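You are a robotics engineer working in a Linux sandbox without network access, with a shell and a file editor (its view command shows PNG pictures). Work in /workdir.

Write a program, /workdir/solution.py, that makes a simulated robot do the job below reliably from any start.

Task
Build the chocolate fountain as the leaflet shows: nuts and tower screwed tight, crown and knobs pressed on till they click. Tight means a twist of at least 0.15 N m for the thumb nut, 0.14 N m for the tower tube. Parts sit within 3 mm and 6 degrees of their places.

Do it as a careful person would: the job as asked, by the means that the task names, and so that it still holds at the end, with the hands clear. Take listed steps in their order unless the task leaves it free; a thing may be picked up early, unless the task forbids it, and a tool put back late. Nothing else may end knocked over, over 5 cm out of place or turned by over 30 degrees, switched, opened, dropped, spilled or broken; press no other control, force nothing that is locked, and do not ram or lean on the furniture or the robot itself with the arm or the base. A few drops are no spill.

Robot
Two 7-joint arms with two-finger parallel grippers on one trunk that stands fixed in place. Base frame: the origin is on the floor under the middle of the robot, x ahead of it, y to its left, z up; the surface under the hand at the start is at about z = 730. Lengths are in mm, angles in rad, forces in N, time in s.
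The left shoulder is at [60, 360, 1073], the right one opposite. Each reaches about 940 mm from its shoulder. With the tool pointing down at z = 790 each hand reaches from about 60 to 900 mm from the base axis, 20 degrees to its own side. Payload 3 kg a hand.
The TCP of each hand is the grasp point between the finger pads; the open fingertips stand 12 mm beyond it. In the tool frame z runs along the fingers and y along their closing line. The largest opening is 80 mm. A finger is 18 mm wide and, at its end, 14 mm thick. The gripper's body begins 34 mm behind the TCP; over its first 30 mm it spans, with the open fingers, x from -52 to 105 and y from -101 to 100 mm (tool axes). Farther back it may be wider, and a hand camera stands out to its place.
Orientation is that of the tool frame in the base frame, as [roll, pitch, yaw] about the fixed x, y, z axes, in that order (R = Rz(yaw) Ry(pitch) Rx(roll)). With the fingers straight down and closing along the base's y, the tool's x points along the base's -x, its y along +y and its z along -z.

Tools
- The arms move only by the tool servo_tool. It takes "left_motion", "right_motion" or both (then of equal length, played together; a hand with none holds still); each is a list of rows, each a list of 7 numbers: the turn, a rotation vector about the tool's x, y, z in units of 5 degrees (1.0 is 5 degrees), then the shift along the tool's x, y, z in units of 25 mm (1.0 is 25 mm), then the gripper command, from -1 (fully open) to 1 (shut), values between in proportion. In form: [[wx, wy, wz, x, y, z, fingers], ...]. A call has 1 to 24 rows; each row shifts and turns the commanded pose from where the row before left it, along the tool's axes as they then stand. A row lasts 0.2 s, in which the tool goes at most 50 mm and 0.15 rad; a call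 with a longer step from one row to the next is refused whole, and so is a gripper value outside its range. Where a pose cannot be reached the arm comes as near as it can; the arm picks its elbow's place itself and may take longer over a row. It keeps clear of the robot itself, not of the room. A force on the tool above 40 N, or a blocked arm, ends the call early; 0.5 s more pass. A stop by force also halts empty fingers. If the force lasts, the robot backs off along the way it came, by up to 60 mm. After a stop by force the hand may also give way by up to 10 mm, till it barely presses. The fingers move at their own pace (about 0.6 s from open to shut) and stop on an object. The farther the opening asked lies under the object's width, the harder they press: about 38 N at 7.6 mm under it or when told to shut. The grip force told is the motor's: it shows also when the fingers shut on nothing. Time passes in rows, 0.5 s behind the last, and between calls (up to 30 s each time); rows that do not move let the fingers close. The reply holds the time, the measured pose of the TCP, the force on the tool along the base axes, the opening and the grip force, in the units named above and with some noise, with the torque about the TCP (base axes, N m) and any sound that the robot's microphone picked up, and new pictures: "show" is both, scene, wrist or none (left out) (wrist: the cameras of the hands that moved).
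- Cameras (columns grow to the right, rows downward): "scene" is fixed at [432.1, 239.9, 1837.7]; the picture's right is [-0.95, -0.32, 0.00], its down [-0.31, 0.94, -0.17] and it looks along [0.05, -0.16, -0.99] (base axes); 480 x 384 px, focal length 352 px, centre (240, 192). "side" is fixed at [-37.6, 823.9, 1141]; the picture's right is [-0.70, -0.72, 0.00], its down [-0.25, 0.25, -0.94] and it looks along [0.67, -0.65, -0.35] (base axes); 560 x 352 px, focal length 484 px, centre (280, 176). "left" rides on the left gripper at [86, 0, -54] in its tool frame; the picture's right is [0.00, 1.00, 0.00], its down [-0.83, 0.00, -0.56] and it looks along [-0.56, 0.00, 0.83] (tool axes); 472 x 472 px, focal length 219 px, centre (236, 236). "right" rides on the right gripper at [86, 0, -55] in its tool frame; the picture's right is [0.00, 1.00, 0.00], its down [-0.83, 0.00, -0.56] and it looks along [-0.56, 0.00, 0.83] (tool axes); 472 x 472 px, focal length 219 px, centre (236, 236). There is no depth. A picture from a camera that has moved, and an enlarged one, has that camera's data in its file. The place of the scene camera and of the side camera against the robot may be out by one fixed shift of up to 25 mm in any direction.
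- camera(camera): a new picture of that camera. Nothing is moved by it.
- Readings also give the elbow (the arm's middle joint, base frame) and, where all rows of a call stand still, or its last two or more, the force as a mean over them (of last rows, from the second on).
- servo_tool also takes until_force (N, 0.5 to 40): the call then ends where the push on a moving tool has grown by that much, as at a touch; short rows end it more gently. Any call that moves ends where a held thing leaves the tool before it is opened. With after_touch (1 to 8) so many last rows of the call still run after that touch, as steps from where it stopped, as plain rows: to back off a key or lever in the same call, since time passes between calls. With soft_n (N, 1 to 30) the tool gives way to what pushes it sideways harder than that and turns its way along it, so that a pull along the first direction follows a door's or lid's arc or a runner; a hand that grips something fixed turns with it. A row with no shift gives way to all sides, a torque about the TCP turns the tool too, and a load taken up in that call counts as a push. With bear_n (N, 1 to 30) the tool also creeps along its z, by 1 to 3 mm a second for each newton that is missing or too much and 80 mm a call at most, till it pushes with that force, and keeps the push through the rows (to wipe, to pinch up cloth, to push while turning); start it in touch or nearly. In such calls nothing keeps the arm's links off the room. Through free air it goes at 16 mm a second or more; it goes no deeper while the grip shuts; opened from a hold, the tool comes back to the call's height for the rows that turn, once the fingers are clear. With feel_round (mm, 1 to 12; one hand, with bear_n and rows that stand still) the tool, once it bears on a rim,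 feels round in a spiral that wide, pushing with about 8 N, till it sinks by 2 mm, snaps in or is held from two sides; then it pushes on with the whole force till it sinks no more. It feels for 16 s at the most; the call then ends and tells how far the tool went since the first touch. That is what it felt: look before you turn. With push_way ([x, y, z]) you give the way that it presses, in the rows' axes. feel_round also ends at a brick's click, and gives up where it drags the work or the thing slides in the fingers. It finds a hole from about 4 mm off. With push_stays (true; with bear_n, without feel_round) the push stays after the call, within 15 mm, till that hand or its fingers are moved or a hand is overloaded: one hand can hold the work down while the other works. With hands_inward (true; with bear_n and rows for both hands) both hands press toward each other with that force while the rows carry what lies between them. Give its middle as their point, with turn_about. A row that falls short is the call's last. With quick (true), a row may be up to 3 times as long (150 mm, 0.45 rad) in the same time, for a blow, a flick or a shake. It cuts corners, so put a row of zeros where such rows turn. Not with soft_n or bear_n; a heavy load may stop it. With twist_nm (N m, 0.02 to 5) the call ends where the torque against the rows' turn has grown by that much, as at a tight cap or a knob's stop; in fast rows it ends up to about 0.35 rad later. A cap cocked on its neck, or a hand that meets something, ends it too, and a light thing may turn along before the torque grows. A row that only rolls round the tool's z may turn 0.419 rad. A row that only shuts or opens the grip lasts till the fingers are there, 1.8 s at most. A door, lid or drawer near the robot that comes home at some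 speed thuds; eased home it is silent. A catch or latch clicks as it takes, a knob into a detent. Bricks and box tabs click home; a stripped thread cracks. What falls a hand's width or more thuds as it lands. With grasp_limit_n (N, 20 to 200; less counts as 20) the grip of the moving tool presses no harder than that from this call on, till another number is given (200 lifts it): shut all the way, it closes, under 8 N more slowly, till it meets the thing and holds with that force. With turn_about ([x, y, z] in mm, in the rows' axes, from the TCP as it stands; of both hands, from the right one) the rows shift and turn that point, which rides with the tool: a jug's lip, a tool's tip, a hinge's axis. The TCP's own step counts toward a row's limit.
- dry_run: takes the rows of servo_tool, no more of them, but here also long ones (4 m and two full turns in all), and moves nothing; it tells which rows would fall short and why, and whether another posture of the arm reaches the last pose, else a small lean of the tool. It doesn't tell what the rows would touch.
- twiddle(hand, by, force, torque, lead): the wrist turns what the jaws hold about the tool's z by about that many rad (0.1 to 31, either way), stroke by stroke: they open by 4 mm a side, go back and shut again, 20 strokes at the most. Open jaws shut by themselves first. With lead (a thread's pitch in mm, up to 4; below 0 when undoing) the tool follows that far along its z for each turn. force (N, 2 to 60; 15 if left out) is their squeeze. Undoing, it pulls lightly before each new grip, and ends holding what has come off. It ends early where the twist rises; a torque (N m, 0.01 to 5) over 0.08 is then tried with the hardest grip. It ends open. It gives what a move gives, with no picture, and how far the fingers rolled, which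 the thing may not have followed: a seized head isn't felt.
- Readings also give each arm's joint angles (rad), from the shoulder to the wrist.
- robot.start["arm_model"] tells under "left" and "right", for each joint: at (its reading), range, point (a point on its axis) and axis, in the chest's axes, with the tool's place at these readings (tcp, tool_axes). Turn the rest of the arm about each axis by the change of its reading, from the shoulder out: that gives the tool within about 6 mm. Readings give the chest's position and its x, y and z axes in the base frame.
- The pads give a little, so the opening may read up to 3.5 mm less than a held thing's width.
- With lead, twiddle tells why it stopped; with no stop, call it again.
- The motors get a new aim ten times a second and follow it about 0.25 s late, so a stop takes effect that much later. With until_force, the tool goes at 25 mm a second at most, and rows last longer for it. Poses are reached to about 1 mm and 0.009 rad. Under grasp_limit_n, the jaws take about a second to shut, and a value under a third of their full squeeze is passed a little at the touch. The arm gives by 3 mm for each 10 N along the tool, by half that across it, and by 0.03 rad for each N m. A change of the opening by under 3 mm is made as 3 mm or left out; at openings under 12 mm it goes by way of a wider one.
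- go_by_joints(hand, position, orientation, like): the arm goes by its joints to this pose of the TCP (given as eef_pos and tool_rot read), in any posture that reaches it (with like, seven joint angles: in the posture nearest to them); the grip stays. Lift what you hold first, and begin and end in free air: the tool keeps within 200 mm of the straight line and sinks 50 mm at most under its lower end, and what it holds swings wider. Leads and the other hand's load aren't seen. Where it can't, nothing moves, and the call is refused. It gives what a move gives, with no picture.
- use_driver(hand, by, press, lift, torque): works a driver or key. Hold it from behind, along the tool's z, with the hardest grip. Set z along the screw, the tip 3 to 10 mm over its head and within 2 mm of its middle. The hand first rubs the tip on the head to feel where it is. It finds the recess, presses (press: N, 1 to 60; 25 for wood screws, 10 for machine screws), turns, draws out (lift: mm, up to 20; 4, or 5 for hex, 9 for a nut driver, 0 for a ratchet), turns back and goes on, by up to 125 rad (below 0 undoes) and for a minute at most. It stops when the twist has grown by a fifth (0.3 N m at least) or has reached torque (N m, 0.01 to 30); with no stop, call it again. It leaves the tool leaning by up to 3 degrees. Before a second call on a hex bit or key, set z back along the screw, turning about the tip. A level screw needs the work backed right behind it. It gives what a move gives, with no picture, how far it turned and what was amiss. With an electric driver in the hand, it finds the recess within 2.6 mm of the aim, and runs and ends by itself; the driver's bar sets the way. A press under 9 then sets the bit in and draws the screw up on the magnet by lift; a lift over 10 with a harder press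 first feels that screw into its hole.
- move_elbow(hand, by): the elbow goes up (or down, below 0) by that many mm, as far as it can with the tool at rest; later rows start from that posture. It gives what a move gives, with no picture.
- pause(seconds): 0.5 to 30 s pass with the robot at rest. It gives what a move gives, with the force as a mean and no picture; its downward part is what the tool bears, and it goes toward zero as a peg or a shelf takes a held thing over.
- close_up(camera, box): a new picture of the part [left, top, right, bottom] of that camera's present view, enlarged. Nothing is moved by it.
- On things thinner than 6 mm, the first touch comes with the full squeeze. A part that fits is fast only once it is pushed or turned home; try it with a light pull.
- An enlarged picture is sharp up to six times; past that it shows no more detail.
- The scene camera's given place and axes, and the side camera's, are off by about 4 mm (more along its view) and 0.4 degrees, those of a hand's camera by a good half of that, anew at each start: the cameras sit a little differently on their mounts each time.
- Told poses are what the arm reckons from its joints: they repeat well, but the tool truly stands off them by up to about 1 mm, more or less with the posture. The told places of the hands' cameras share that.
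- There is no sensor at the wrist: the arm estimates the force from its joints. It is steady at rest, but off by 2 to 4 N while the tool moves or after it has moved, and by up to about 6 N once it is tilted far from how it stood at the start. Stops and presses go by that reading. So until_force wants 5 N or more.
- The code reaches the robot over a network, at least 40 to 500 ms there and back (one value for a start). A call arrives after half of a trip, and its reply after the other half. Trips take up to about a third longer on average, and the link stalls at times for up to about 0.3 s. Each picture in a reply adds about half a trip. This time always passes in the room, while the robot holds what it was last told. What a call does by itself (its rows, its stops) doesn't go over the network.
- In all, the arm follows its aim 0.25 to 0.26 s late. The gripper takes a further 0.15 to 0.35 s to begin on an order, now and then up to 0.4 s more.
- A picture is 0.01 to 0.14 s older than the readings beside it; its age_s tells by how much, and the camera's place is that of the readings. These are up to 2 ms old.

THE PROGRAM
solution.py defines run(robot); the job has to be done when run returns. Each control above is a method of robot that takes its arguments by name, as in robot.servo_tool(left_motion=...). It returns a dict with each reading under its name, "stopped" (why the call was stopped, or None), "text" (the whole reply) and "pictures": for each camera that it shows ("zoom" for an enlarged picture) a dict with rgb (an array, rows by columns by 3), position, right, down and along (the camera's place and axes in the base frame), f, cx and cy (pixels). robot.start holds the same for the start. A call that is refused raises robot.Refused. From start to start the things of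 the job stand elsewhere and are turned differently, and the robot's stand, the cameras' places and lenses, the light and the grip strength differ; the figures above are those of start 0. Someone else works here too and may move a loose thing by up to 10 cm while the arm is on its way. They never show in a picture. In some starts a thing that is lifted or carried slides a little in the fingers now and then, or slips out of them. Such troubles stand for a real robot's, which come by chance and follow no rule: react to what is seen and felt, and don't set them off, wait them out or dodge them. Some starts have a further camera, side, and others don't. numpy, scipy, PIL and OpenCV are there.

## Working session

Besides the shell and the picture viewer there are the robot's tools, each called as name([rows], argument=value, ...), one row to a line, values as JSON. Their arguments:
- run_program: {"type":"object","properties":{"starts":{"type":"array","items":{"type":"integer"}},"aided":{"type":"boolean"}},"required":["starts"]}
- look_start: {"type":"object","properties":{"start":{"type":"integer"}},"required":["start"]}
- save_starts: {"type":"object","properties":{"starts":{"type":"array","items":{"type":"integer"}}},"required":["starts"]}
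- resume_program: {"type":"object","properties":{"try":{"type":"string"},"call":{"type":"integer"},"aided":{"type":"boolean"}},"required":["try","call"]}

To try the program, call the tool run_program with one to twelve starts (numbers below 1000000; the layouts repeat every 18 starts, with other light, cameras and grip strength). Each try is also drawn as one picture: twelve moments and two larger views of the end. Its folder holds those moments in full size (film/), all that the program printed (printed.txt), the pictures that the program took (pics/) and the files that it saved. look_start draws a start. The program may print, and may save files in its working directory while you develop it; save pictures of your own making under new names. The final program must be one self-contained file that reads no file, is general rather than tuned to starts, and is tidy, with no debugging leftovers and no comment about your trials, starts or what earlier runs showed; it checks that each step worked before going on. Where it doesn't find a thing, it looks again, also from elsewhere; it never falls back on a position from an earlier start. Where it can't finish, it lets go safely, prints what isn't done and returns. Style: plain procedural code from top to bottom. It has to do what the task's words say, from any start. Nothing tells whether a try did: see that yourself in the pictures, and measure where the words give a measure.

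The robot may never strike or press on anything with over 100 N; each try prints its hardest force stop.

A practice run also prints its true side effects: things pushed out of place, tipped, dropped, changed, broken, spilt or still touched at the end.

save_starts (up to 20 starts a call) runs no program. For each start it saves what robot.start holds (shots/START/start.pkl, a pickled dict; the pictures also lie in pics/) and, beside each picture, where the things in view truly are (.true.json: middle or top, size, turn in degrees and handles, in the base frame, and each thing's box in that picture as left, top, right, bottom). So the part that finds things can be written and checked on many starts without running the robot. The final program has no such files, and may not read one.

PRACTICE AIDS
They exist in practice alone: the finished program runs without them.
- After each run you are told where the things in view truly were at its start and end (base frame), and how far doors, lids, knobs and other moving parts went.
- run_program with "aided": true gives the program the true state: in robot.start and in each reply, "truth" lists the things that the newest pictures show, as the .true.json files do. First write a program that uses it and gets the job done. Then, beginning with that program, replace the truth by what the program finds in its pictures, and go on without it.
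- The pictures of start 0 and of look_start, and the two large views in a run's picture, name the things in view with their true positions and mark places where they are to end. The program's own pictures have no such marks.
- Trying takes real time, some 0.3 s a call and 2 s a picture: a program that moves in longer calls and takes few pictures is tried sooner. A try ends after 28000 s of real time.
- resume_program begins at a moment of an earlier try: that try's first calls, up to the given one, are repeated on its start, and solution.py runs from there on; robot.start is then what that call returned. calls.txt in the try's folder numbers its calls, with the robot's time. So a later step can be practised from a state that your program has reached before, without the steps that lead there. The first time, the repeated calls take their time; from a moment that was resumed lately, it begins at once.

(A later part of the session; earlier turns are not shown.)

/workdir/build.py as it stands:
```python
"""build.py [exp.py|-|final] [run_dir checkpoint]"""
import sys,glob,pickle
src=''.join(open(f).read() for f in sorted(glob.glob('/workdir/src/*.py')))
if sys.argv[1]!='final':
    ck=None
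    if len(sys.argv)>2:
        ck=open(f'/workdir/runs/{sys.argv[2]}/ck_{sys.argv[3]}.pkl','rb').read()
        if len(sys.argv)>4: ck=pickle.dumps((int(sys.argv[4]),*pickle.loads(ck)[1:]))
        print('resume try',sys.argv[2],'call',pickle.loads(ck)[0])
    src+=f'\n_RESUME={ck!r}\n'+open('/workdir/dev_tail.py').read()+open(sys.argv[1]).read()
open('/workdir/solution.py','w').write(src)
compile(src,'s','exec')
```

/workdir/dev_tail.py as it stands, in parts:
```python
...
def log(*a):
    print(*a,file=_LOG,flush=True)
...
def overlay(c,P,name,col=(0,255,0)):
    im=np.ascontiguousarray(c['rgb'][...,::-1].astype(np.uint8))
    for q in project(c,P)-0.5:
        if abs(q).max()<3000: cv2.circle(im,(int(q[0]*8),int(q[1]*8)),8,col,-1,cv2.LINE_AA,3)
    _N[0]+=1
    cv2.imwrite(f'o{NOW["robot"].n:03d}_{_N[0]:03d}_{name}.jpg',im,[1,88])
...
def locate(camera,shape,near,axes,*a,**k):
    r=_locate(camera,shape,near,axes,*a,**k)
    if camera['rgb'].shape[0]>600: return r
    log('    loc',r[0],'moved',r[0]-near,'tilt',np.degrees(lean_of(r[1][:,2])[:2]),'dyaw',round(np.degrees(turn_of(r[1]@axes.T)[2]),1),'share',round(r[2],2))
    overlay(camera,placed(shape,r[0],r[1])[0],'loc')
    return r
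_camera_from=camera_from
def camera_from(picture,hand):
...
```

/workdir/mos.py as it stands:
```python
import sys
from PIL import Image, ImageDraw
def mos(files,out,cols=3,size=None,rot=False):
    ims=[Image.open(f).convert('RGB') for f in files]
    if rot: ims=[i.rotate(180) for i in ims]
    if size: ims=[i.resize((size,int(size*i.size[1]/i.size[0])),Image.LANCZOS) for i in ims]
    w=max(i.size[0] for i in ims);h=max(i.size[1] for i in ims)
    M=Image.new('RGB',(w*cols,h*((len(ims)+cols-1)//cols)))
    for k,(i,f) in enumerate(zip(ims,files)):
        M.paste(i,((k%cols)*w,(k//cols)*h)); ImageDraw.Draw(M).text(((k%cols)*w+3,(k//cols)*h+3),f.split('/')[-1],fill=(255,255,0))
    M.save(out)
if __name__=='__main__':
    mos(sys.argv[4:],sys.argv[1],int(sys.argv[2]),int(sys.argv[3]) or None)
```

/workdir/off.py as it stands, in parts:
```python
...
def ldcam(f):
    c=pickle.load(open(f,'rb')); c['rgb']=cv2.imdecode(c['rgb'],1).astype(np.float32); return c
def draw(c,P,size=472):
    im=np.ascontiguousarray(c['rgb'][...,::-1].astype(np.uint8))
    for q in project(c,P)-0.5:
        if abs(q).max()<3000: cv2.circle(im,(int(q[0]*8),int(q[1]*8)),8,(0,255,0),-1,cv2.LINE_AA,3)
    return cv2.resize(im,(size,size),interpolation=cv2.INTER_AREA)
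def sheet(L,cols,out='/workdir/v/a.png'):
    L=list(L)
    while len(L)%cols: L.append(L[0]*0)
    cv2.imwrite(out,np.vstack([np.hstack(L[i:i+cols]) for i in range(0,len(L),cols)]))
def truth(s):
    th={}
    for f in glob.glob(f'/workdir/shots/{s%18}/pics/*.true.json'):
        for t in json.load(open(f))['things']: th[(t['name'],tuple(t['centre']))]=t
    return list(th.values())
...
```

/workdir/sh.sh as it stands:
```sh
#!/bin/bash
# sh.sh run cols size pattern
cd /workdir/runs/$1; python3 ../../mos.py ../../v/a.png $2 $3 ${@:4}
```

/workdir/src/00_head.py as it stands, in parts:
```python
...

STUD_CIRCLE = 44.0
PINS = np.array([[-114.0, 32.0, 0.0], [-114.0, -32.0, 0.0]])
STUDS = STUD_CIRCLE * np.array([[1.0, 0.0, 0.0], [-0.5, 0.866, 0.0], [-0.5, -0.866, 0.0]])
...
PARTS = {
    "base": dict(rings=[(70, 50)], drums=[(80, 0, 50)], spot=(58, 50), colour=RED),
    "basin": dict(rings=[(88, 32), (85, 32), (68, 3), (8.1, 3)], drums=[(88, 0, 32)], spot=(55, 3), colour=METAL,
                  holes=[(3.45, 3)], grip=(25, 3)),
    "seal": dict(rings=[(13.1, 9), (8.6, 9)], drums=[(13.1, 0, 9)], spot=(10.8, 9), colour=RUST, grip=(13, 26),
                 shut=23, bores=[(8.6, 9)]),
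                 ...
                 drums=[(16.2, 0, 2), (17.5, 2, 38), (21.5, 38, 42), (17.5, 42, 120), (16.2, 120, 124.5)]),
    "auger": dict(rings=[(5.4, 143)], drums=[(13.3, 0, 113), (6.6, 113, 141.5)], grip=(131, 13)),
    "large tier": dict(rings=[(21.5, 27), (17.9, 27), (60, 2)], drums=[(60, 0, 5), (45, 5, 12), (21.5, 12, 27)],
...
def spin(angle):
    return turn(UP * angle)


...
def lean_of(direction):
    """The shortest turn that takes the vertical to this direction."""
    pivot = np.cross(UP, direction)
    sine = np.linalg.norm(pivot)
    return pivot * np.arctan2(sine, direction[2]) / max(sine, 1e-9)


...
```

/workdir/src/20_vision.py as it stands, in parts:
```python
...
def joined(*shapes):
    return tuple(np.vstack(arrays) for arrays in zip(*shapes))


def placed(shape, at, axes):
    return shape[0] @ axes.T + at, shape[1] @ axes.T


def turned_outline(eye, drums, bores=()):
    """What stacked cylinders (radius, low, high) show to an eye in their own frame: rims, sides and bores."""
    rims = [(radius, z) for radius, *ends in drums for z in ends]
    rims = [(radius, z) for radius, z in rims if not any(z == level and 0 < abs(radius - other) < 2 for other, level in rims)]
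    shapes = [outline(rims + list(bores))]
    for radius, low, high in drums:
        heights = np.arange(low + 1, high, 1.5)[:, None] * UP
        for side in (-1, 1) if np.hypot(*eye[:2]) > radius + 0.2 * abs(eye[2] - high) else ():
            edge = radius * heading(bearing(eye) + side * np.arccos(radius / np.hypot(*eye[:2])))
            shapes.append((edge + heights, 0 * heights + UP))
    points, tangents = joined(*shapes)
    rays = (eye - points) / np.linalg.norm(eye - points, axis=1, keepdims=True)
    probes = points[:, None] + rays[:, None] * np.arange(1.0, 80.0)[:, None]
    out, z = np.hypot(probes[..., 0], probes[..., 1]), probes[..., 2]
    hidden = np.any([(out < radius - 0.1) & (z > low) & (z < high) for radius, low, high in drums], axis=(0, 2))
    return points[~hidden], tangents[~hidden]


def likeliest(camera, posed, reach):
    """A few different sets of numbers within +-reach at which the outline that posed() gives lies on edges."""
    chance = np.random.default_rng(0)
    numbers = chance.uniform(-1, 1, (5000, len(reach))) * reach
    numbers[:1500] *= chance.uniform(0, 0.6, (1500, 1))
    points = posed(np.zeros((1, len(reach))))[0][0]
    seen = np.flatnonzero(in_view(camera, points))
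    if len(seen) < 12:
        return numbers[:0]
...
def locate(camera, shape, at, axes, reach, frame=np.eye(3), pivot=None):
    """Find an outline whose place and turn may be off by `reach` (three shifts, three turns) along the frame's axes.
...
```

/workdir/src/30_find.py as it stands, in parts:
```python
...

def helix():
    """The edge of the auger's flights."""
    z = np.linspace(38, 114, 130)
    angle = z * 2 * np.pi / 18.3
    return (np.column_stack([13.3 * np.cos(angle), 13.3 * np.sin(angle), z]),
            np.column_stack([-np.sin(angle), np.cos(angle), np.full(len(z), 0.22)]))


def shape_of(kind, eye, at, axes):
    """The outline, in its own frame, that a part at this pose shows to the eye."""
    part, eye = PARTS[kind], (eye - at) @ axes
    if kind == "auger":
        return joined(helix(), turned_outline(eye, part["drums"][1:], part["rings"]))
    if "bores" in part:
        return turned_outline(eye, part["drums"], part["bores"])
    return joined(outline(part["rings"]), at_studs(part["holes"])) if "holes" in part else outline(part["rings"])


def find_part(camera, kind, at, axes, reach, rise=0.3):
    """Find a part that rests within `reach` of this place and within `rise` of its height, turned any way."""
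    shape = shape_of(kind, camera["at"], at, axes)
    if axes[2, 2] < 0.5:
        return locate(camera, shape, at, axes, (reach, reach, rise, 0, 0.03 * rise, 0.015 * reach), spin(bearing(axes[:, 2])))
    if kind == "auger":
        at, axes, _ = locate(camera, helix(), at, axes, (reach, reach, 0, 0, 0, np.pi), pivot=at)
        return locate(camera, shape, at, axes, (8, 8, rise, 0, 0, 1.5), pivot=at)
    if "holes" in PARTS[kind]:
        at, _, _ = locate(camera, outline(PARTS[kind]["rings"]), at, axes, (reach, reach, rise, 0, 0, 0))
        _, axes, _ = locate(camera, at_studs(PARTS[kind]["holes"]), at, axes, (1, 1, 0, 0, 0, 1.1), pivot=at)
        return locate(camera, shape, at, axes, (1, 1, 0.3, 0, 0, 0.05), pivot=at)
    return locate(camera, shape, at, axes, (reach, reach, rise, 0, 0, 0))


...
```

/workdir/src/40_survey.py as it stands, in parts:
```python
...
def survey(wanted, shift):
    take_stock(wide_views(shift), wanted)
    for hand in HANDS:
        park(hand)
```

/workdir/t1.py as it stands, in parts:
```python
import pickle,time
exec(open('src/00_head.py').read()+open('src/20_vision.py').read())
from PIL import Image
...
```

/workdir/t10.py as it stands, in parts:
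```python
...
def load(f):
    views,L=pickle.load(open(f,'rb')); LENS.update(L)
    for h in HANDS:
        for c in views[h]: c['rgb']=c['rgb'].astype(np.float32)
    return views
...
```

resume_program(try="022_start0", call=144)

```text
start 0: the program ran to its end; ended at 334 s after 6 calls; force stops 0; side effects: none; picture: runs/023_start0/film.png
truly, at the start (base frame, mm): fountain base middle [639.0, 150.0, 767.0], turned -93.0 degrees; fountain basin middle [546.0, 359.0, 746.0], turned -90.0 degrees; shaft seal middle [808.0, 211.0, 734.0], turned -132.0 degrees; tower foot middle [747.0, 308.0, 741.0], turned -159.0 degrees; auger middle [700.0, -89.0, 814.0], turned -97.0 degrees; large tier middle [717.0, 490.0, 743.0], turned -103.0 degrees; spacer sleeve middle [448.0, 507.0, 737.0], turned 115.0 degrees; medium tier middle [731.0, -229.0, 742.0], turned 170.0 degrees; spacer sleeve middle [581.0, 494.0, 737.0], turned 118.0 degrees; small tier middle [483.0, -222.0, 741.0], turned 45.0 degrees; thumb nut middle [491.0, 191.0, 745.0], turned 139.0 degrees; thumb nut middle [482.0, 239.0, 745.0], turned 177.0 degrees; thumb nut middle [485.0, -94.0, 745.0], turned 112.0 degrees; tower tube middle [563.0, -50.0, 750.0], turned 117.0 degrees; crown middle [447.0, -18.0, 745.0], turned -8.0 degrees; heat knob middle [490.0, 59.0, 739.0], turned 150.0 degrees
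truly, at the end (base frame, mm): fountain base middle [639.0, 151.0, 767.0], turned -94.0 degrees; fountain basin middle [670.0, 147.0, 796.0], turned -93.0 degrees; shaft seal middle [671.0, 148.0, 787.0], turned -106.0 degrees; tower foot middle [682.0, 148.0, 794.0], turned -93.0 degrees; auger middle [700.0, -89.0, 814.0], turned -97.0 degrees; large tier middle [717.0, 490.0, 743.0], turned -103.0 degrees; spacer sleeve middle [448.0, 507.0, 737.0], turned 115.0 degrees; medium tier middle [731.0, -229.0, 742.0], turned 170.0 degrees; spacer sleeve middle [581.0, 494.0, 737.0], turned 118.0 degrees; small tier middle [483.0, -222.0, 741.0], turned 45.0 degrees; thumb nut middle [491.0, 191.0, 745.0], turned 139.0 degrees; thumb nut middle [482.0, 239.0, 745.0], turned 177.0 degrees; thumb nut middle [485.0, -94.0, 745.0], turned 112.0 degrees; tower tube middle [671.0, 149.0, 854.0], turned -114.0 degrees; crown middle [447.0, -18.0, 745.0], turned -8.0 degrees; heat knob middle [490.0, 59.0, 739.0], turned 150.0 degrees
```

```bash
cd /workdir; grep -vE 'servo [a-z]+=[0-9]+ t.*g[0-9.]+ $|dry every' runs/023_start0/log.txt | cut -c1-210; ./sh.sh 023_start0 8 240 'o*.jpg'
```

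```text
-- auger
#145 dry left hand would fall short: row 4, 5, 6 (row 4: joint 1 at its end (1 is at the shoulder); short by 6.0 mm and 0.0 rad; another posture of the arm reaches the last pose)
#146 dry left hand would fall short: row 4, 5, 6 (row 4: joint 1 at its end (1 is at the shoulder); short by 6.0 mm and 0.0 rad; another posture of the arm reaches the last pose)
    loc [699.82 -89.34 742.  ] moved [ 6.55 -3.01  0.  ] tilt [-0.  0.] dyaw -82.6 share 0.31
    loc [699.76 -89.31 742.  ] moved [-0.06  0.03 -0.  ] tilt [-0.  0.] dyaw -4.3 share 0.29
Traceback (most recent call last):
  File "solution.py", line 1279, in run
    try: start(robot); main()
                       ~~~~^^
  File "solution.py", line 1288, in main
    h,place,low=get('auger',(0,0,63),187)
                ~~~^^^^^^^^^^^^^^^^^^^^^^
  File "solution.py", line 1274, in get
    h=fetch(kind,lambda hand,held:any(seatings(hand,held,place,mouth)))
  File "solution.py", line 1066, in fetch
    inspect(hand, thing, axes)
    ~~~~~~~^^^^^^^^^^^^^^^^^^^
  File "solution.py", line 965, in inspect
    raise Trouble(f"the {kind} is not where it was seen")
<run_path>.Trouble: the auger is not where it was seen
```

View /workdir/v/a.png

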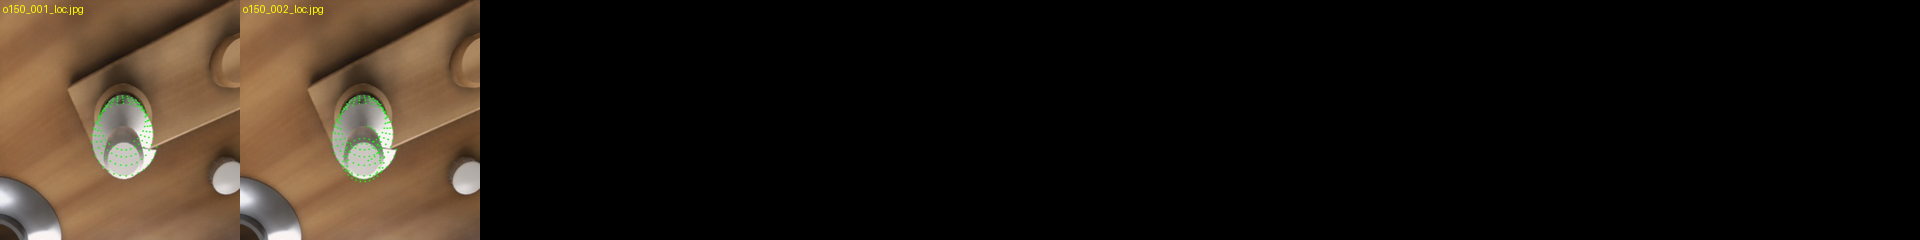

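```bash
cd /workdir; python3 - <<'E'
p='src/20_vision.py'; s=open(p).read()
s=s.replace('''def turned_outline(''','''def unhidden(shape, eye, drums):
    """The part of an outline that stacked cylinders (radius, low, high) do not hide from the eye."""
    points, tangents = shape
    rays = (eye - points) / np.linalg.norm(eye - points, axis=1, keepdims=True)
    probes = points[:, None] + rays[:, None] * np.arange(1.0, 80.0)[:, None]
    out, z = np.hypot(probes[..., 0], probes[..., 1]), probes[..., 2]
    hidden = np.any([(out < radius - 0.1) & (z > low) & (z < high) for radius, low, high in drums], axis=(0, 2))
    return points[~hidden], tangents[~hidden]


def turned_outline(''')
a=s.index("    points, tangents = joined(*shapes)\n"); b=s.index("def likeliest")
s=s[:a]+"    return unhidden(joined(*shapes), eye, drums)\n\n\n"+s[b:]
s=s.replace("What stacked cylinders (radius, low, high) show","What stacked cylinders show")
open(p,'w').write(s)
p='src/30_find.py'; s=open(p).read()
a=s.index('def helix'); b=s.index('def shape_of')
s=s[:a]+'''def helix(eye):
    """The edge of the auger's flights, as far as the eye sees it."""
    z = np.linspace(38, 114, 180)
    angle = z * 2 * np.pi / AUGER_PITCH
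    edge = (np.column_stack([13.3 * np.cos(angle), 13.3 * np.sin(angle), z]),
            np.column_stack([-np.sin(angle), np.cos(angle), np.full(len(z), 0.22)]))
    return unhidden(edge, eye, [(12.3, 0, 98), (6.6, 98, 141.5)])


'''+s[b:]
s=s.replace('joined(helix(), turned','joined(helix(eye), turned')
a=s.index('        at, axes, _ = locate(camera, helix()'); b=s.index('    if "holes" in PARTS[kind]:\n        at, _, _')
s=s[:a]+'''        fits = []
        for turned in (axes @ spin(yaw) for yaw in (0, 2.1, -2.1)):
            there, turned, _ = locate(camera, shape_of(kind, camera["at"], at, turned), at, turned, (reach, reach, 0, 0, 0, 1.1), pivot=at)
            fits.append(locate(camera, shape_of(kind, camera["at"], there, turned), there, turned, (2, 2, rise, 0.01, 0.01, 0.3), pivot=there))
        return max(fits, key=lambda fit: fit[2])
'''+s[b:]
open(p,'w').write(s)
p='src/00_head.py'; s=open(p).read()
s=s.replace("STUD_CIRCLE = 44.0\n","AUGER_PITCH = 18.3\nSTUD_CIRCLE = 44.0\n")
open(p,'w').write(s)
E
python3 - <<'E'
exec(open('t10.py').read().split("if __name__")[0])
c=ldcam('runs/023_start0/c150.pkl'); at=np.array([693.3,-86.3,742]); A=np.eye(3)
for r in (14,2):
    at,A,s=find_part(c,'auger',at,A,r); print(at,s,np.degrees(lean_of(A[:,2])))
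ims=[draw(c,placed(shape_of('auger',c['at'],at,A),at,A)[0])]
for s in (0,19,22,34):
    views=load(f'runs/015_start{s}/survey.pkl')
    a=[t for t in truth(s) if t['name']=='auger'][0]; at=np.array([*a['centre'][:2],742.])
    c=views['right'][3]; a1,A1,sh=find_part(c,'auger',at+(7,-6,0),np.eye(3),14.); print(s,a1-at,sh)
sheet(ims,1)
E
python3 build.py e9.py 022_start0 tube
```

```text
[699.87 -89.4  742.  ] 0.4110429447852761 [-0.02 -0.01  0.  ]
[699.92 -89.44 742.  ] 0.43209876543209874 [-0.04 -0.01  0.  ]
0 [-1.23 -1.11 -0.  ] 0.6343612334801763
19 [ 5.27  1.65 -0.  ] 0.583710407239819
22 [-1.7   1.41 -0.  ] 0.5803571428571429
34 [-4.8   0.37 -0.  ] 0.5491071428571429
resume try 022_start0 call 144
```

resume_program(try="022_start0", call=144)

```text
start 0: the program ran to its end; ended at 400 s after 49 calls; force stops 0; side effects: none; picture: runs/024_start0/film.png
truly, at the start (base frame, mm): fountain base middle [639.0, 150.0, 767.0], turned -93.0 degrees; fountain basin middle [546.0, 359.0, 746.0], turned -90.0 degrees; shaft seal middle [808.0, 211.0, 734.0], turned -132.0 degrees; tower foot middle [747.0, 308.0, 741.0], turned -159.0 degrees; auger middle [700.0, -89.0, 814.0], turned -97.0 degrees; large tier middle [717.0, 490.0, 743.0], turned -103.0 degrees; spacer sleeve middle [448.0, 507.0, 737.0], turned 115.0 degrees; medium tier middle [731.0, -229.0, 742.0], turned 170.0 degrees; spacer sleeve middle [581.0, 494.0, 737.0], turned 118.0 degrees; small tier middle [483.0, -222.0, 741.0], turned 45.0 degrees; thumb nut middle [491.0, 191.0, 745.0], turned 139.0 degrees; thumb nut middle [482.0, 239.0, 745.0], turned 177.0 degrees; thumb nut middle [485.0, -94.0, 745.0], turned 112.0 degrees; tower tube middle [563.0, -50.0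, 750.0], turned 117.0 degrees; crown middle [447.0, -18.0, 745.0], turned -8.0 degrees; heat knob middle [490.0, 59.0, 739.0], turned 150.0 degrees
truly, at the end (base frame, mm): fountain base middle [639.0, 151.0, 767.0], turned -94.0 degrees; fountain basin middle [670.0, 147.0, 796.0], turned -93.0 degrees; tower foot middle [682.0, 148.0, 794.0], turned -93.0 degrees; auger middle [601.0, -140.0, 802.0], turned -67.0 degrees; large tier middle [717.0, 490.0, 743.0], turned -103.0 degrees; spacer sleeve middle [448.0, 507.0, 737.0], turned 115.0 degrees; medium tier middle [731.0, -229.0, 742.0], turned 170.0 degrees; spacer sleeve middle [581.0, 494.0, 737.0], turned 118.0 degrees; small tier middle [483.0, -222.0, 741.0], turned 45.0 degrees; thumb nut middle [491.0, 191.0, 745.0], turned 139.0 degrees; thumb nut middle [482.0, 239.0, 745.0], turned 177.0 degrees; thumb nut middle [485.0, -94.0, 745.0], turned 112.0 degrees; tower tube middle [671.0, 149.0, 854.0], turned -114.0 degrees; crown middle [447.0, -18.0, 745.0], turned -8.0 degrees; heat knob middle [490.0, 59.0, 739.0], turned 150.0 degrees; flow knob middle [779.0, -39.0, 739.0], turned -91.0 degrees
```

```bash
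cd /workdir; grep -vE 'servo [a-z]+=[0-9]+ t.*g[0-9.]+ $|dry every' runs/024_start0/log.txt | cut -c1-190; ./sh.sh 024_start0 8 240 'o*.jpg'
```

```text
-- auger
#145 dry left hand would fall short: row 4, 5, 6 (row 4: joint 1 at its end (1 is at the shoulder); short by 6.0 mm and 0.0 rad; another posture of the arm reaches the last pose)
#146 dry left hand would fall short: row 4, 5, 6 (row 4: joint 1 at its end (1 is at the shoulder); short by 6.0 mm and 0.0 rad; another posture of the arm reaches the last pose)
    loc [699.82 -89.37 742.  ] moved [ 6.55 -3.04  0.  ] tilt [-0.  0.] dyaw -9.8 share 0.33
    loc [699.91 -89.41 742.  ] moved [ 0.1  -0.04 -0.  ] tilt [-0.03 -0.03] dyaw -0.7 share 0.34
    loc [699.21 -89.01 742.  ] moved [ 5.94 -2.68  0.  ] tilt [0. 0.] dyaw -1.7 share 0.31
    loc [699.51 -89.24 742.  ] moved [ 0.3  -0.23  0.  ] tilt [0.04 0.06] dyaw 0.4 share 0.3
    loc [699.82 -89.31 742.  ] moved [ 6.55 -2.98 -0.  ] tilt [-0.  0.] dyaw 23.2 share 0.44
    loc [699.81 -89.35 742.  ] moved [-0.   -0.03 -0.  ] tilt [-0.01  0.01] dyaw 2.9 share 0.48
    loc [699.85 -89.4  742.  ] moved [ 0.04 -0.06 -0.  ] tilt [-0.01  0.01] dyaw 13.7 share 0.44
    loc [699.89 -89.54 741.99] moved [ 0.04 -0.14 -0.01] tilt [-0.08  0.  ] dyaw 2.1 share 0.41
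    loc [699.47 -89.39 742.  ] moved [-0.34 -0.05  0.  ] tilt [-0.01  0.01] dyaw 7.7 share 0.23
    loc [699.5 -89.3 742. ] moved [0.02 0.09 0.01] tilt [-0.02  0.04] dyaw 0.6 share 0.27
    loc [699.71 -89.35 742.  ] moved [-0.1 -0.   0. ] tilt [-0.01  0.01] dyaw 15.3 share 0.23
    loc [699.59 -89.57 742.  ] moved [-0.12 -0.22  0.  ] tilt [-0.07 -0.01] dyaw 0.7 share 0.22
#155 servo right=6 until_force=9 t342 [699.9 -90.1 873.1] F[ 0.8 -1.9  0.7] M[0.2  0.17 0.21] o24.8 g0.0 
#161 servo right=6 until_force=7.0 t351 [ 600.4 -140.2  861.4] F[ 1.  -1.   0.6] M[0.03 0.25 0.08] o12.2 g37.8 stopped in row 6 (right hand): the force on the tool changed by as much as was 
    loc [ 599.31 -139.62  730.  ] moved [-0.69  0.38 -0.  ] tilt [-0. -0.] dyaw 7.0 share 0.52
    loc [ 599.31 -139.64  730.  ] moved [-0.   -0.02 -0.  ] tilt [-0.01  0.  ] dyaw 0.4 share 0.51
    loc [ 599.11 -139.75  730.  ] moved [-0.89  0.25 -0.  ] tilt [ 0. -0.] dyaw -10.6 share 0.36
    loc [ 599.33 -139.62  730.01] moved [0.22 0.13 0.01] tilt [ 0.05 -0.05] dyaw -0.1 share 0.38
    loc [ 599.24 -139.74  730.  ] moved [-0.76  0.26 -0.  ] tilt [ 0. -0.] dyaw 0.4 share 0.34
    loc [ 599.23 -139.68  730.01] moved [-0.    0.06  0.01] tilt [-0.    0.03] dyaw 0.1 share 0.35
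    loc [ 599.34 -139.66  730.  ] moved [ 0.03 -0.02  0.  ] tilt [-0.01  0.  ] dyaw 8.9 share 0.45
    loc [ 599.34 -139.69  730.  ] moved [-0.   -0.02  0.  ] tilt [-0.02  0.  ] dyaw 0.3 share 0.44
    loc [ 599.37 -139.74  730.  ] moved [ 0.07 -0.1  -0.  ] tilt [-0.01  0.01] dyaw -5.2 share 0.25
    loc [ 599.34 -139.67  730.01] moved [-0.03  0.07  0.01] tilt [ 0.01 -0.01] dyaw 0.5 share 0.27
    loc [ 599.34 -139.8   730.  ] moved [ 0.04 -0.16  0.  ] tilt [-0.01  0.  ] dyaw 7.2 share 0.23
    loc [ 599.37 -139.65  729.99] moved [ 0.02  0.15 -0.  ] tilt [-0.02 -0.09] dyaw 0.1 share 0.23
#170 servo right=6 until_force=9 t367 [ 599.3 -138.9  861. ] F[ 0.9 -0.6  0.3] M[-0.07  0.22 -0.02] o25.4 g0.0 
#176 servo right=6 until_force=7.0 t375 [ 600.6 -140.   861.3] F[ 0.5 -0.2  2. ] M[ 0.04 -0.06 -0.05] o12.2 g38.3 stopped in row 6 (right hand): the force on the tool changed by as much as w
    loc [ 600.09 -140.81  730.  ] moved [ 0.09 -0.81  0.  ] tilt [-0.  0.] dyaw -7.3 share 0.51
    loc [ 600.05 -140.84  730.  ] moved [-0.05 -0.03  0.  ] tilt [-0.02  0.02] dyaw -0.8 share 0.52
    loc [ 600.06 -140.87  730.  ] moved [ 0.06 -0.87  0.  ] tilt [ 0. -0.] dyaw -10.9 share 0.37
    loc [ 600.08 -140.81  730.01] moved [0.02 0.06 0.01] tilt [ 0.02 -0.03] dyaw -0.2 share 0.39
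    loc [ 599.76 -140.92  730.  ] moved [-0.24 -0.92 -0.  ] tilt [0. 0.] dyaw 53.9 share 0.47
    loc [ 599.75 -140.92  730.  ] moved [-0.01 -0.01 -0.  ] tilt [-0.03  0.01] dyaw -3.1 share 0.5
    loc [ 600.  -140.8  730. ] moved [-0.04  0.04 -0.  ] tilt [-0.02  0.02] dyaw 0.5 share 0.42
    loc [ 600.13 -140.84  730.  ] moved [ 0.12 -0.03 -0.01] tilt [-0.04 -0.04] dyaw 0.2 share 0.44
    loc [ 599.93 -140.82  730.  ] moved [-0.12  0.02 -0.  ] tilt [-0.02  0.03] dyaw -5.8 share 0.27
    loc [ 600.13 -140.72  730.01] moved [0.2 0.1 0. ] tilt [ 0.06 -0.08] dyaw -0.3 share 0.31
    loc [ 599.9  -140.76  730.  ] moved [-0.15  0.08 -0.  ] tilt [-0.02  0.02] dyaw 2.9 share 0.24
    loc [ 600.07 -140.77  730.  ] moved [ 0.17 -0.01 -0.  ] tilt [ 0.01 -0.04] dyaw -0.0 share 0.25
#185 servo right=6 until_force=9 t390 [ 600.2 -140.6  861.3] F[ 1.  -1.3  1.2] M[ 0.09  0.27 -0.13] o25.4 g0.0 
#191 servo right=6 until_force=7.0 t398 [ 600.8 -139.6  861.2] F[2.6 0.1 0.8] M[-0.03  0.3   0.03] o12.2 g38.2 stopped in row 6 (right hand): the force on the tool changed by as much as was 
Traceback (most recent call last):
  File "solution.py", line 1289, in run
    try: start(robot); main()
                       ~~~~^^
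  File "solution.py", line 1298, in main
    h,place,low=get('auger',(0,0,63),187)
                ~~~^^^^^^^^^^^^^^^^^^^^^^
  File "solution.py", line 1284, in get
    h=fetch(kind,lambda hand,held:any(seatings(hand,held,place,mouth)))
  File "solution.py", line 1082, in fetch
    raise Trouble(f"the {kind} could not be taken in a useful grip")
<run_path>.Trouble: the auger could not be taken in a useful grip
```

View /workdir/v/a.png

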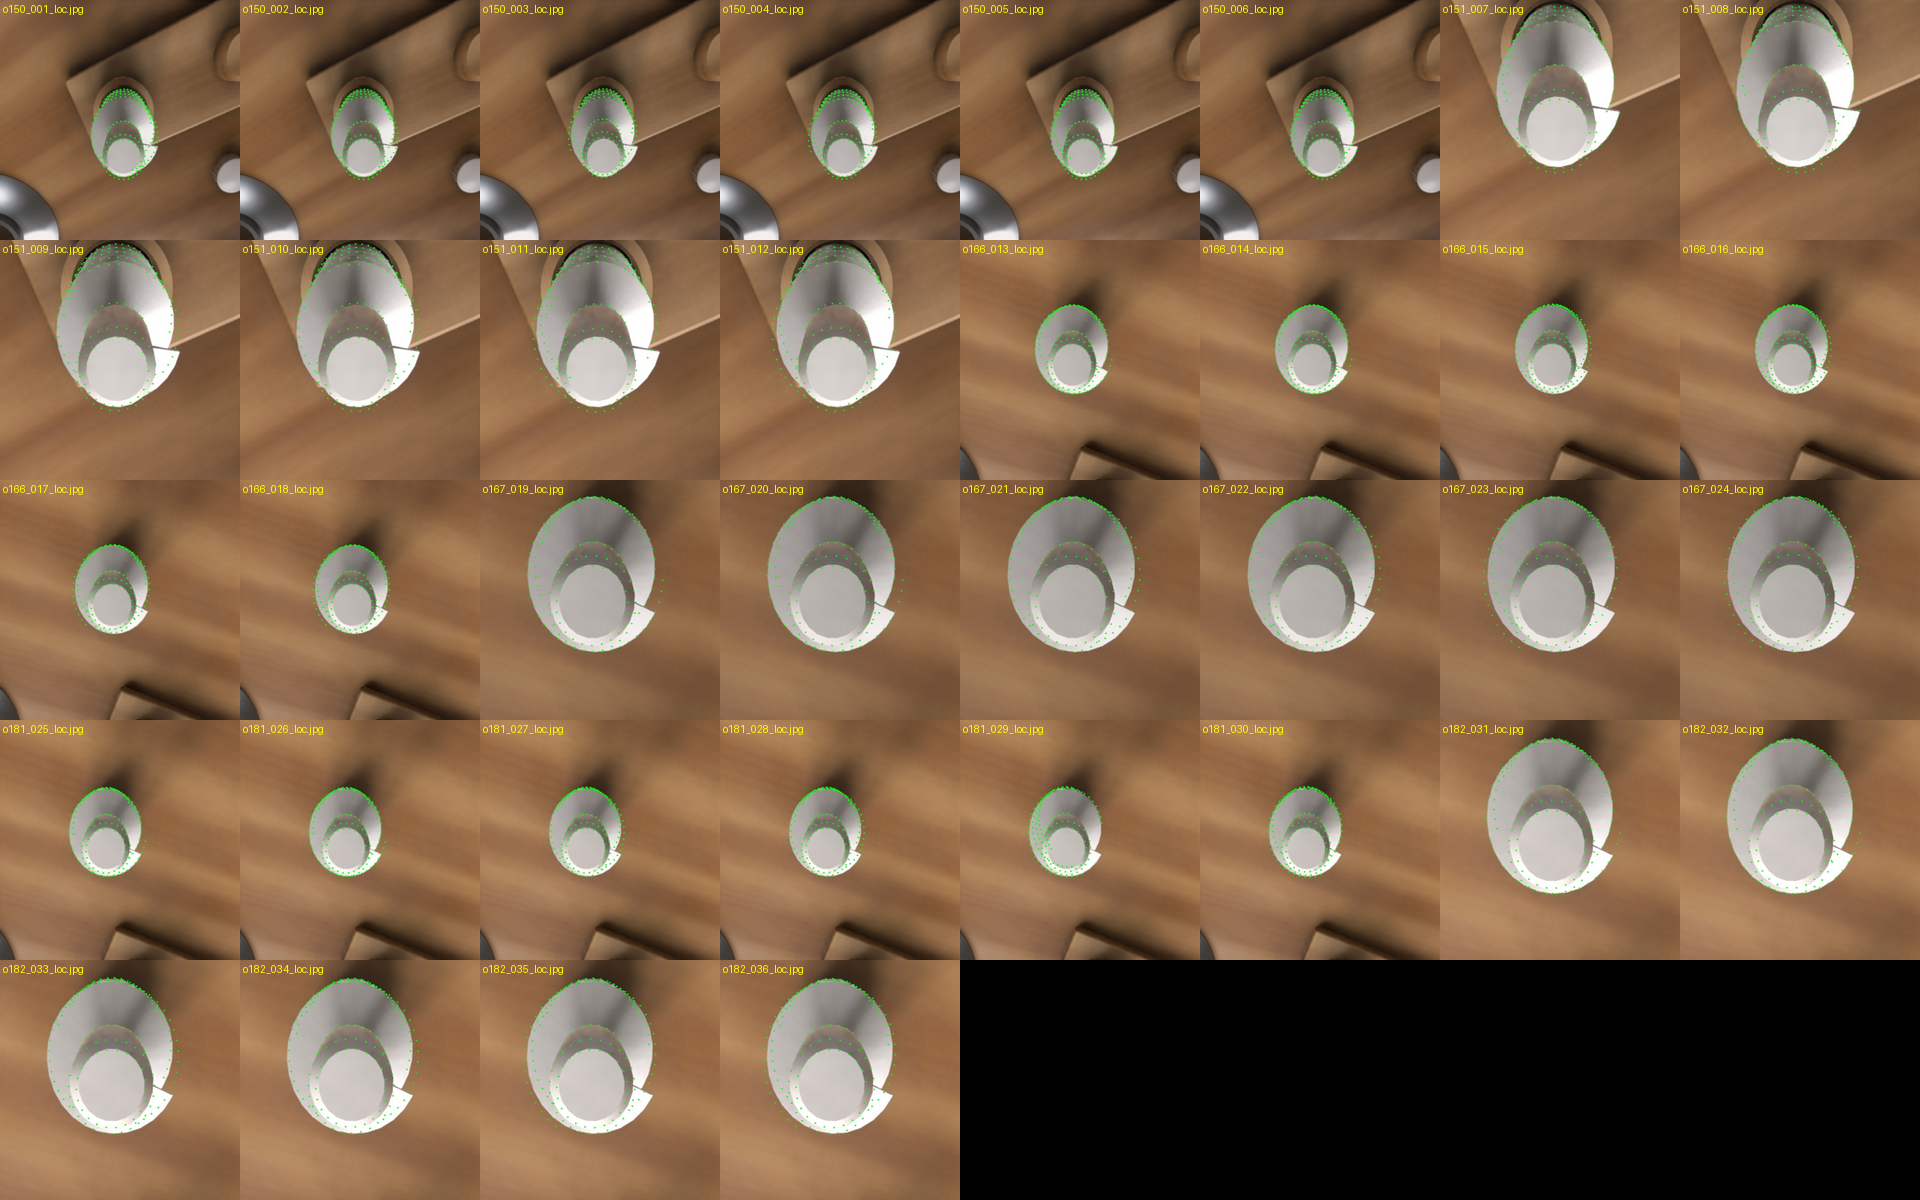

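```bash
cd /workdir; python3 - <<'E'
p='src/00_head.py'; s=open(p).read()
s=s.replace('drums=[(13.3, 0, 113), (6.6, 113, 141.5)], grip=(131, 13)','drums=[(13.3, 0, 118), (6.6, 118, 141.5)], grip=(140, 13)')
open(p,'w').write(s)
p='src/30_find.py'; s=open(p).read()
s=s.replace("np.linspace(38, 114, 180)","np.linspace(38, 118, 180)").replace("[(12.3, 0, 98), (6.6, 98, 141.5)]","[(12.3, 0, 102), (6.6, 102, 141.5)]")
s=s.replace('''joined(helix(eye), turned_outline(eye, part["drums"][1:], part["rings"]))''','''joined(helix(eye), turned_outline(eye, [(6.6, 110, 141.5)], part["rings"]))''')
open(p,'w').write(s)
p='dev_tail.py'; s=open(p).read()
s=s.replace("    if camera['rgb'].shape[0]>600: return r\n","    if camera['rgb'].shape[0]>600 or _Q[0]: return r\n")
s=s.replace("_camera_from=camera_from","""_Q=[0]
_find_part=find_part
def find_part(camera,kind,at,axes,*a):
    _Q[0]=1; r=_find_part(camera,kind,at,axes,*a); _Q[0]=0
    if camera['rgb'].shape[0]<=600:
        log('    find',kind,r[0],'moved',r[0]-at,'share',round(r[2],2))
        overlay(camera,placed(shape_of(kind,camera['at'],r[0],r[1]),r[0],r[1])[0],'find')
    return r
_camera_from=camera_from""")
open(p,'w').write(s)
E
python3 build.py e9.py 022_start0 tube
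```

```text
resume try 022_start0 call 144
```

resume_program(try="022_start0", call=144)

```text
start 0: the program ran to its end; ended at 564 s after 162 calls; force stops 0; side effects: none; picture: runs/025_start0/film.png
truly, at the start (base frame, mm): fountain base middle [639.0, 150.0, 767.0], turned -93.0 degrees; fountain basin middle [546.0, 359.0, 746.0], turned -90.0 degrees; shaft seal middle [808.0, 211.0, 734.0], turned -132.0 degrees; tower foot middle [747.0, 308.0, 741.0], turned -159.0 degrees; auger middle [700.0, -89.0, 814.0], turned -97.0 degrees; large tier middle [717.0, 490.0, 743.0], turned -103.0 degrees; spacer sleeve middle [448.0, 507.0, 737.0], turned 115.0 degrees; medium tier middle [731.0, -229.0, 742.0], turned 170.0 degrees; spacer sleeve middle [581.0, 494.0, 737.0], turned 118.0 degrees; small tier middle [483.0, -222.0, 741.0], turned 45.0 degrees; thumb nut middle [491.0, 191.0, 745.0], turned 139.0 degrees; thumb nut middle [482.0, 239.0, 745.0], turned 177.0 degrees; thumb nut middle [485.0, -94.0, 745.0], turned 112.0 degrees; tower tube middle [563.0, -50.0, 750.0], turned 117.0 degrees; crown middle [447.0, -18.0, 745.0], turned -8.0 degrees; heat knob middle [490.0, 59.0, 739.0], turned 150.0 degrees
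truly, at the end (base frame, mm): fountain base middle [639.0, 151.0, 767.0], turned -94.0 degrees; fountain basin middle [670.0, 147.0, 796.0], turned -93.0 degrees; tower foot middle [681.0, 147.0, 794.0], turned -94.0 degrees; auger middle [670.0, 149.0, 863.0], turned 77.0 degrees; large tier middle [670.0, 147.0, 835.0], turned -108.0 degrees; spacer sleeve middle [670.0, 147.0, 855.0], turned 111.0 degrees; medium tier middle [671.0, 148.0, 864.0], turned -62.0 degrees; spacer sleeve middle [670.0, 148.0, 883.0], turned 117.0 degrees; small tier middle [669.0, 147.0, 893.0], turned 62.0 degrees; thumb nut middle [491.0, 191.0, 745.0], turned 139.0 degrees; thumb nut middle [482.0, 239.0, 745.0], turned 177.0 degrees; thumb nut middle [485.0, -94.0, 745.0], turned 112.0 degrees; tower tube middle [670.0, 148.0, 854.0], turned -115.0 degrees; crown middle [447.0, -18.0, 745.0], turned -8.0 degrees; heat knob middle [490.0, 59.0, 739.0], turned 150.0 degrees; flow knob middle [779.0, -39.0, 739.0], turned -91.0 degrees
```

```bash
cd /workdir; grep -vE 'servo [a-z]+=[0-9]+ t.*g[0-9.]+ $|dry |until_force=9.*g0' runs/025_start0/log.txt | cut -c1-150
```

```text
-- auger
    find auger [699.91 -89.59 741.99] moved [ 6.64 -3.27 -0.01] share 0.47
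    find auger [699.75 -89.46 741.99] moved [-0.16  0.13 -0.01] share 0.46
    loc [670.24 148.2  730.01] moved [-0.56  0.39  0.01] tilt [-0.  0.] dyaw 0.0 share 0.89
    loc [670.24 148.2  730.01] moved [-0.57  0.39  0.01] tilt [-0.  0.] dyaw -0.0 share 0.88
    loc [617.28 166.7  819.05] moved [-3.49  0.17 -0.04] tilt [0.31 1.05] dyaw 0.1 share 0.38
    loc [619.43 165.91 819.89] moved [-1.33 -0.63  0.8 ] tilt [-0.19 -0.51] dyaw 0.1 share 0.48
    loc [670.25 148.11 921.79] moved [ 0.03  0.17 -0.01] tilt [-0.07 -0.23] dyaw -0.0 share 0.47
    loc [669.06 148.61 918.13] moved [-1.17  0.67 -3.67] tilt [-0.01 -0.16] dyaw -0.7 share 0.46
   low 63.0 held [-43.05   0.88 135.12]
=== checkpoint augerup call 174
#175 servo right=24 until_force=7.0 t367 [671.7 147.9 968. ] F[ 1.2 -0.7  0.1] M[-0.02  0.25  0.01] o11.9 g37.8 
#176 servo right=10 until_force=7.0 t370 [671.4 148.1 934.4] F[ 1.3 -0.5  1.9] M[-0.13  0.41  0.01] o11.9 g37.9 stopped in row 10 (right hand): the fo
   short -0.40944388232901474
=== checkpoint auger call 180
-- large tier
    find large tier [717.04 489.55 730.  ] moved [ 1.81  0.57 -0.  ] share 0.94
    find large tier [717.08 489.53 729.99] moved [ 0.04 -0.02 -0.01] share 0.93
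    loc [671.02 148.1  730.01] moved [ 0.78 -0.1   0.01] tilt [-0.  0.] dyaw -0.0 share 0.82
    loc [671.02 148.1  730.01] moved [ 0.78 -0.1   0.01] tilt [-0.  0.] dyaw 0.0 share 0.81
    loc [737.1  144.11 952.84] moved [0.16 0.04 0.05] tilt [-0.16  0.06] dyaw -0.0 share 0.87
    loc [737.09 144.11 952.85] moved [0.16 0.04 0.06] tilt [-0.19  0.09] dyaw -0.0 share 0.87
    loc [670.96 147.65 942.9 ] moved [ 0.07 -0.06 -0.03] tilt [-0.16  0.09] dyaw 0.0 share 0.88
    loc [671.13 147.63 942.79] moved [ 0.24 -0.08 -0.15] tilt [-0.19  0.06] dyaw 0.0 share 0.88
   low 142.0 held [ 0.09 -0.   29.  ]
#197 servo left=24 until_force=7.0 t410 [671.3 148.2 900.3] F[-0.1  1.1  1.6] M[-0.11  0.11 -0.15] o41.2 g37.6 
   short -0.6970734335051247
    loc [671.09 147.91 821.33] moved [ 0.07 -0.19  0.33] tilt [0. 0.] dyaw -0.0 share 0.48
   HEIGHT large tier 91.32553965337604 0.4791666666666667
=== checkpoint largetier6 call 201
-- sleeve
    find sleeve [448.75 506.52 730.  ] moved [3.82 0.52 0.  ] share 1.0
    find sleeve [448.76 506.48 730.01] moved [ 0.01 -0.03  0.01] share 1.0
    loc [670.84 147.54 730.01] moved [-0.18 -0.56  0.01] tilt [-0.  0.] dyaw 0.0 share 0.82
    loc [670.84 147.54 730.01] moved [-0.18 -0.56  0.01] tilt [-0.  0.] dyaw 0.0 share 0.82
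    loc [738.32 143.93 967.65] moved [-0.11  0.03 -0.16] tilt [0.08 0.06] dyaw 0.0 share 0.99
    loc [738.61 143.9  967.45] moved [ 0.18 -0.01 -0.36] tilt [ 0.06 -0.01] dyaw 0.1 share 0.98
    loc [670.45 147.14 942.48] moved [ 0.17 -0.26  0.03] tilt [0.03 0.03] dyaw 0.0 share 0.97
    loc [670.48 147.13 942.47] moved [ 0.2  -0.27  0.02] tilt [0.06 0.01] dyaw 0.1 share 0.97
   low 157.32553965337604 held [-0.06 -0.23 15.22]
#217 servo left=18 until_force=7.0 t441 [671.5 147.5 902.3] F[ 0.3 -0.5  0. ] M[ 0.09  0.1  -0.02] o41.9 g38.0 
   short -0.24436143083312345
    loc [671.02 147.5  848.82] moved [ 0.18 -0.05  0.5 ] tilt [0. 0.] dyaw -0.0 share 0.56
   HEIGHT sleeve 118.82100757773742 0.5625
=== checkpoint sleeve7 call 221
-- medium tier
    find medium tier [ 730.03 -229.07  730.02] moved [2.22 1.03 0.02] share 0.77
    find medium tier [ 730.01 -229.03  730.04] moved [-0.02  0.05  0.02] share 0.72
    loc [669.99 147.28 730.01] moved [-0.85 -0.26  0.01] tilt [-0.  0.] dyaw 0.0 share 0.46
    loc [669.98 147.28 730.01] moved [-0.86 -0.26  0.01] tilt [-0.  0.] dyaw 0.0 share 0.47
    loc [620.06 163.81 951.34] moved [-0.75  0.21  0.5 ] tilt [0.12 0.41] dyaw -0.0 share 0.78
    loc [620.48 163.62 952.13] moved [-0.33  0.02  1.29] tilt [0.16 0.5 ] dyaw -0.0 share 0.83
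    loc [670.62 147.39 942.8 ] moved [ 0.22 -0.    0.26] tilt [ 0.02 -0.12] dyaw -0.0 share 0.83
    loc [670.86 147.29 943.23] moved [ 0.45 -0.1   0.69] tilt [-0.02 -0.13] dyaw 0.0 share 0.86
   low 124.82100757773742 held [-8.71 -0.02 27.56]
#238 servo right=24 until_force=7.0 t480 [670.2 147.4 900.6] F[ 2.2 -1.2  3.7] M[-0.02  0.23 -0.12] o41.2 g36.2 
#239 servo right=5 until_force=7.0 t482 [670.2 147.7 900.6] F[1.2 0.4 1.1] M[-0.12  0.23 -0.17] o41.2 g36.0 stopped in row 3 (right hand): the force o
   short 16.87542489362488
    loc [670.07 147.2  850.97] moved [ 0.08 -0.08 -0.85] tilt [-0. -0.] dyaw -0.0 share 0.42
   HEIGHT medium tier 120.97161511516765 0.4166666666666667
=== checkpoint mediumtier8 call 243
-- sleeve
    find sleeve [581.74 493.15 729.99] moved [ 2.93  0.7  -0.01] share 0.98
    find sleeve [581.73 493.11 729.99] moved [-0.01 -0.03 -0.01] share 0.99
    loc [670.74 147.1  730.01] moved [ 0.75 -0.18  0.01] tilt [-0.  0.] dyaw -0.0 share 0.82
    loc [670.75 147.1  730.01] moved [ 0.76 -0.18  0.01] tilt [-0.  0.] dyaw 0.0 share 0.81
    loc [737.99 142.32 966.07] moved [ 0.38 -0.33  0.18] tilt [ 0.18 -0.16] dyaw 0.0 share 0.95
    loc [738.04 142.24 966.04] moved [ 0.43 -0.41  0.15] tilt [ 0.2  -0.19] dyaw 0.1 share 0.71
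    loc [670.08 147.19 941.81] moved [-0.68  0.08 -0.26] tilt [0.16 0.43] dyaw -0.0 share 0.97
    loc [670.28 147.18 941.66] moved [-0.48  0.06 -0.41] tilt [0.15 0.39] dyaw -0.0 share 0.96
   low 154.97161511516765 held [ 0.66 -0.27 15.3 ]
#262 servo left=19 until_force=7.0 t519 [671.1 147.3 900.5] F[-0.2  2.1  0.8] M[-0.25  0.07 -0.2 ] o42.2 g38.0 
   short 0.2369907950776451
    loc [670.91 147.6  876.52] moved [0.17 0.5  0.55] tilt [-0.  0.] dyaw -0.0 share 0.55
   HEIGHT sleeve 146.51948702218567 0.5486111111111112
=== checkpoint sleeve9 call 266
-- small tier
    find small tier [ 482.02 -222.08  730.  ] moved [ 2.29  0.3  -0.  ] share 0.81
    find small tier [ 481.97 -222.08  729.99] moved [-0.05 -0.01 -0.01] share 0.7
    loc [668.85 147.24 730.  ] moved [-1.9   0.13  0.  ] tilt [-0.  0.] dyaw -0.0 share 0.61
    loc [668.82 147.23 730.01] moved [-1.92  0.12  0.01] tilt [-0.  0.] dyaw -0.0 share 0.59
    loc [714.42 168.8  953.71] moved [-0.48 -0.3  -0.48] tilt [ 0.23 -0.16] dyaw 0.0 share 0.55
    loc [715.03 169.13 953.45] moved [ 0.13  0.03 -0.73] tilt [ 0.41 -0.17] dyaw -0.1 share 0.59
    loc [669.02 147.21 942.52] moved [0.45 0.59 0.31] tilt [0.18 0.03] dyaw -0.1 share 0.57
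    loc [669.4  147.46 942.39] moved [0.84 0.85 0.17] tilt [0.42 0.08] dyaw -0.3 share 0.62
   low 151.51948702218567 held [ 8.08  0.27 25.84]
#302 servo right=21 until_force=7.0 t560 [668.2 146.8 908.8] F[ 2.4 -1.3  3.4] M[-0.05  0.31  0.09] o41.9 g37.8 
   short 0.20517777992233732
    loc [668.59 147.49 880.86] moved [-0.26  0.26 -0.66] tilt [-0. -0.] dyaw 0.0 share 0.51
   HEIGHT small tier 150.85684908335077 0.5138888888888888
=== checkpoint smalltier10 call 306
```

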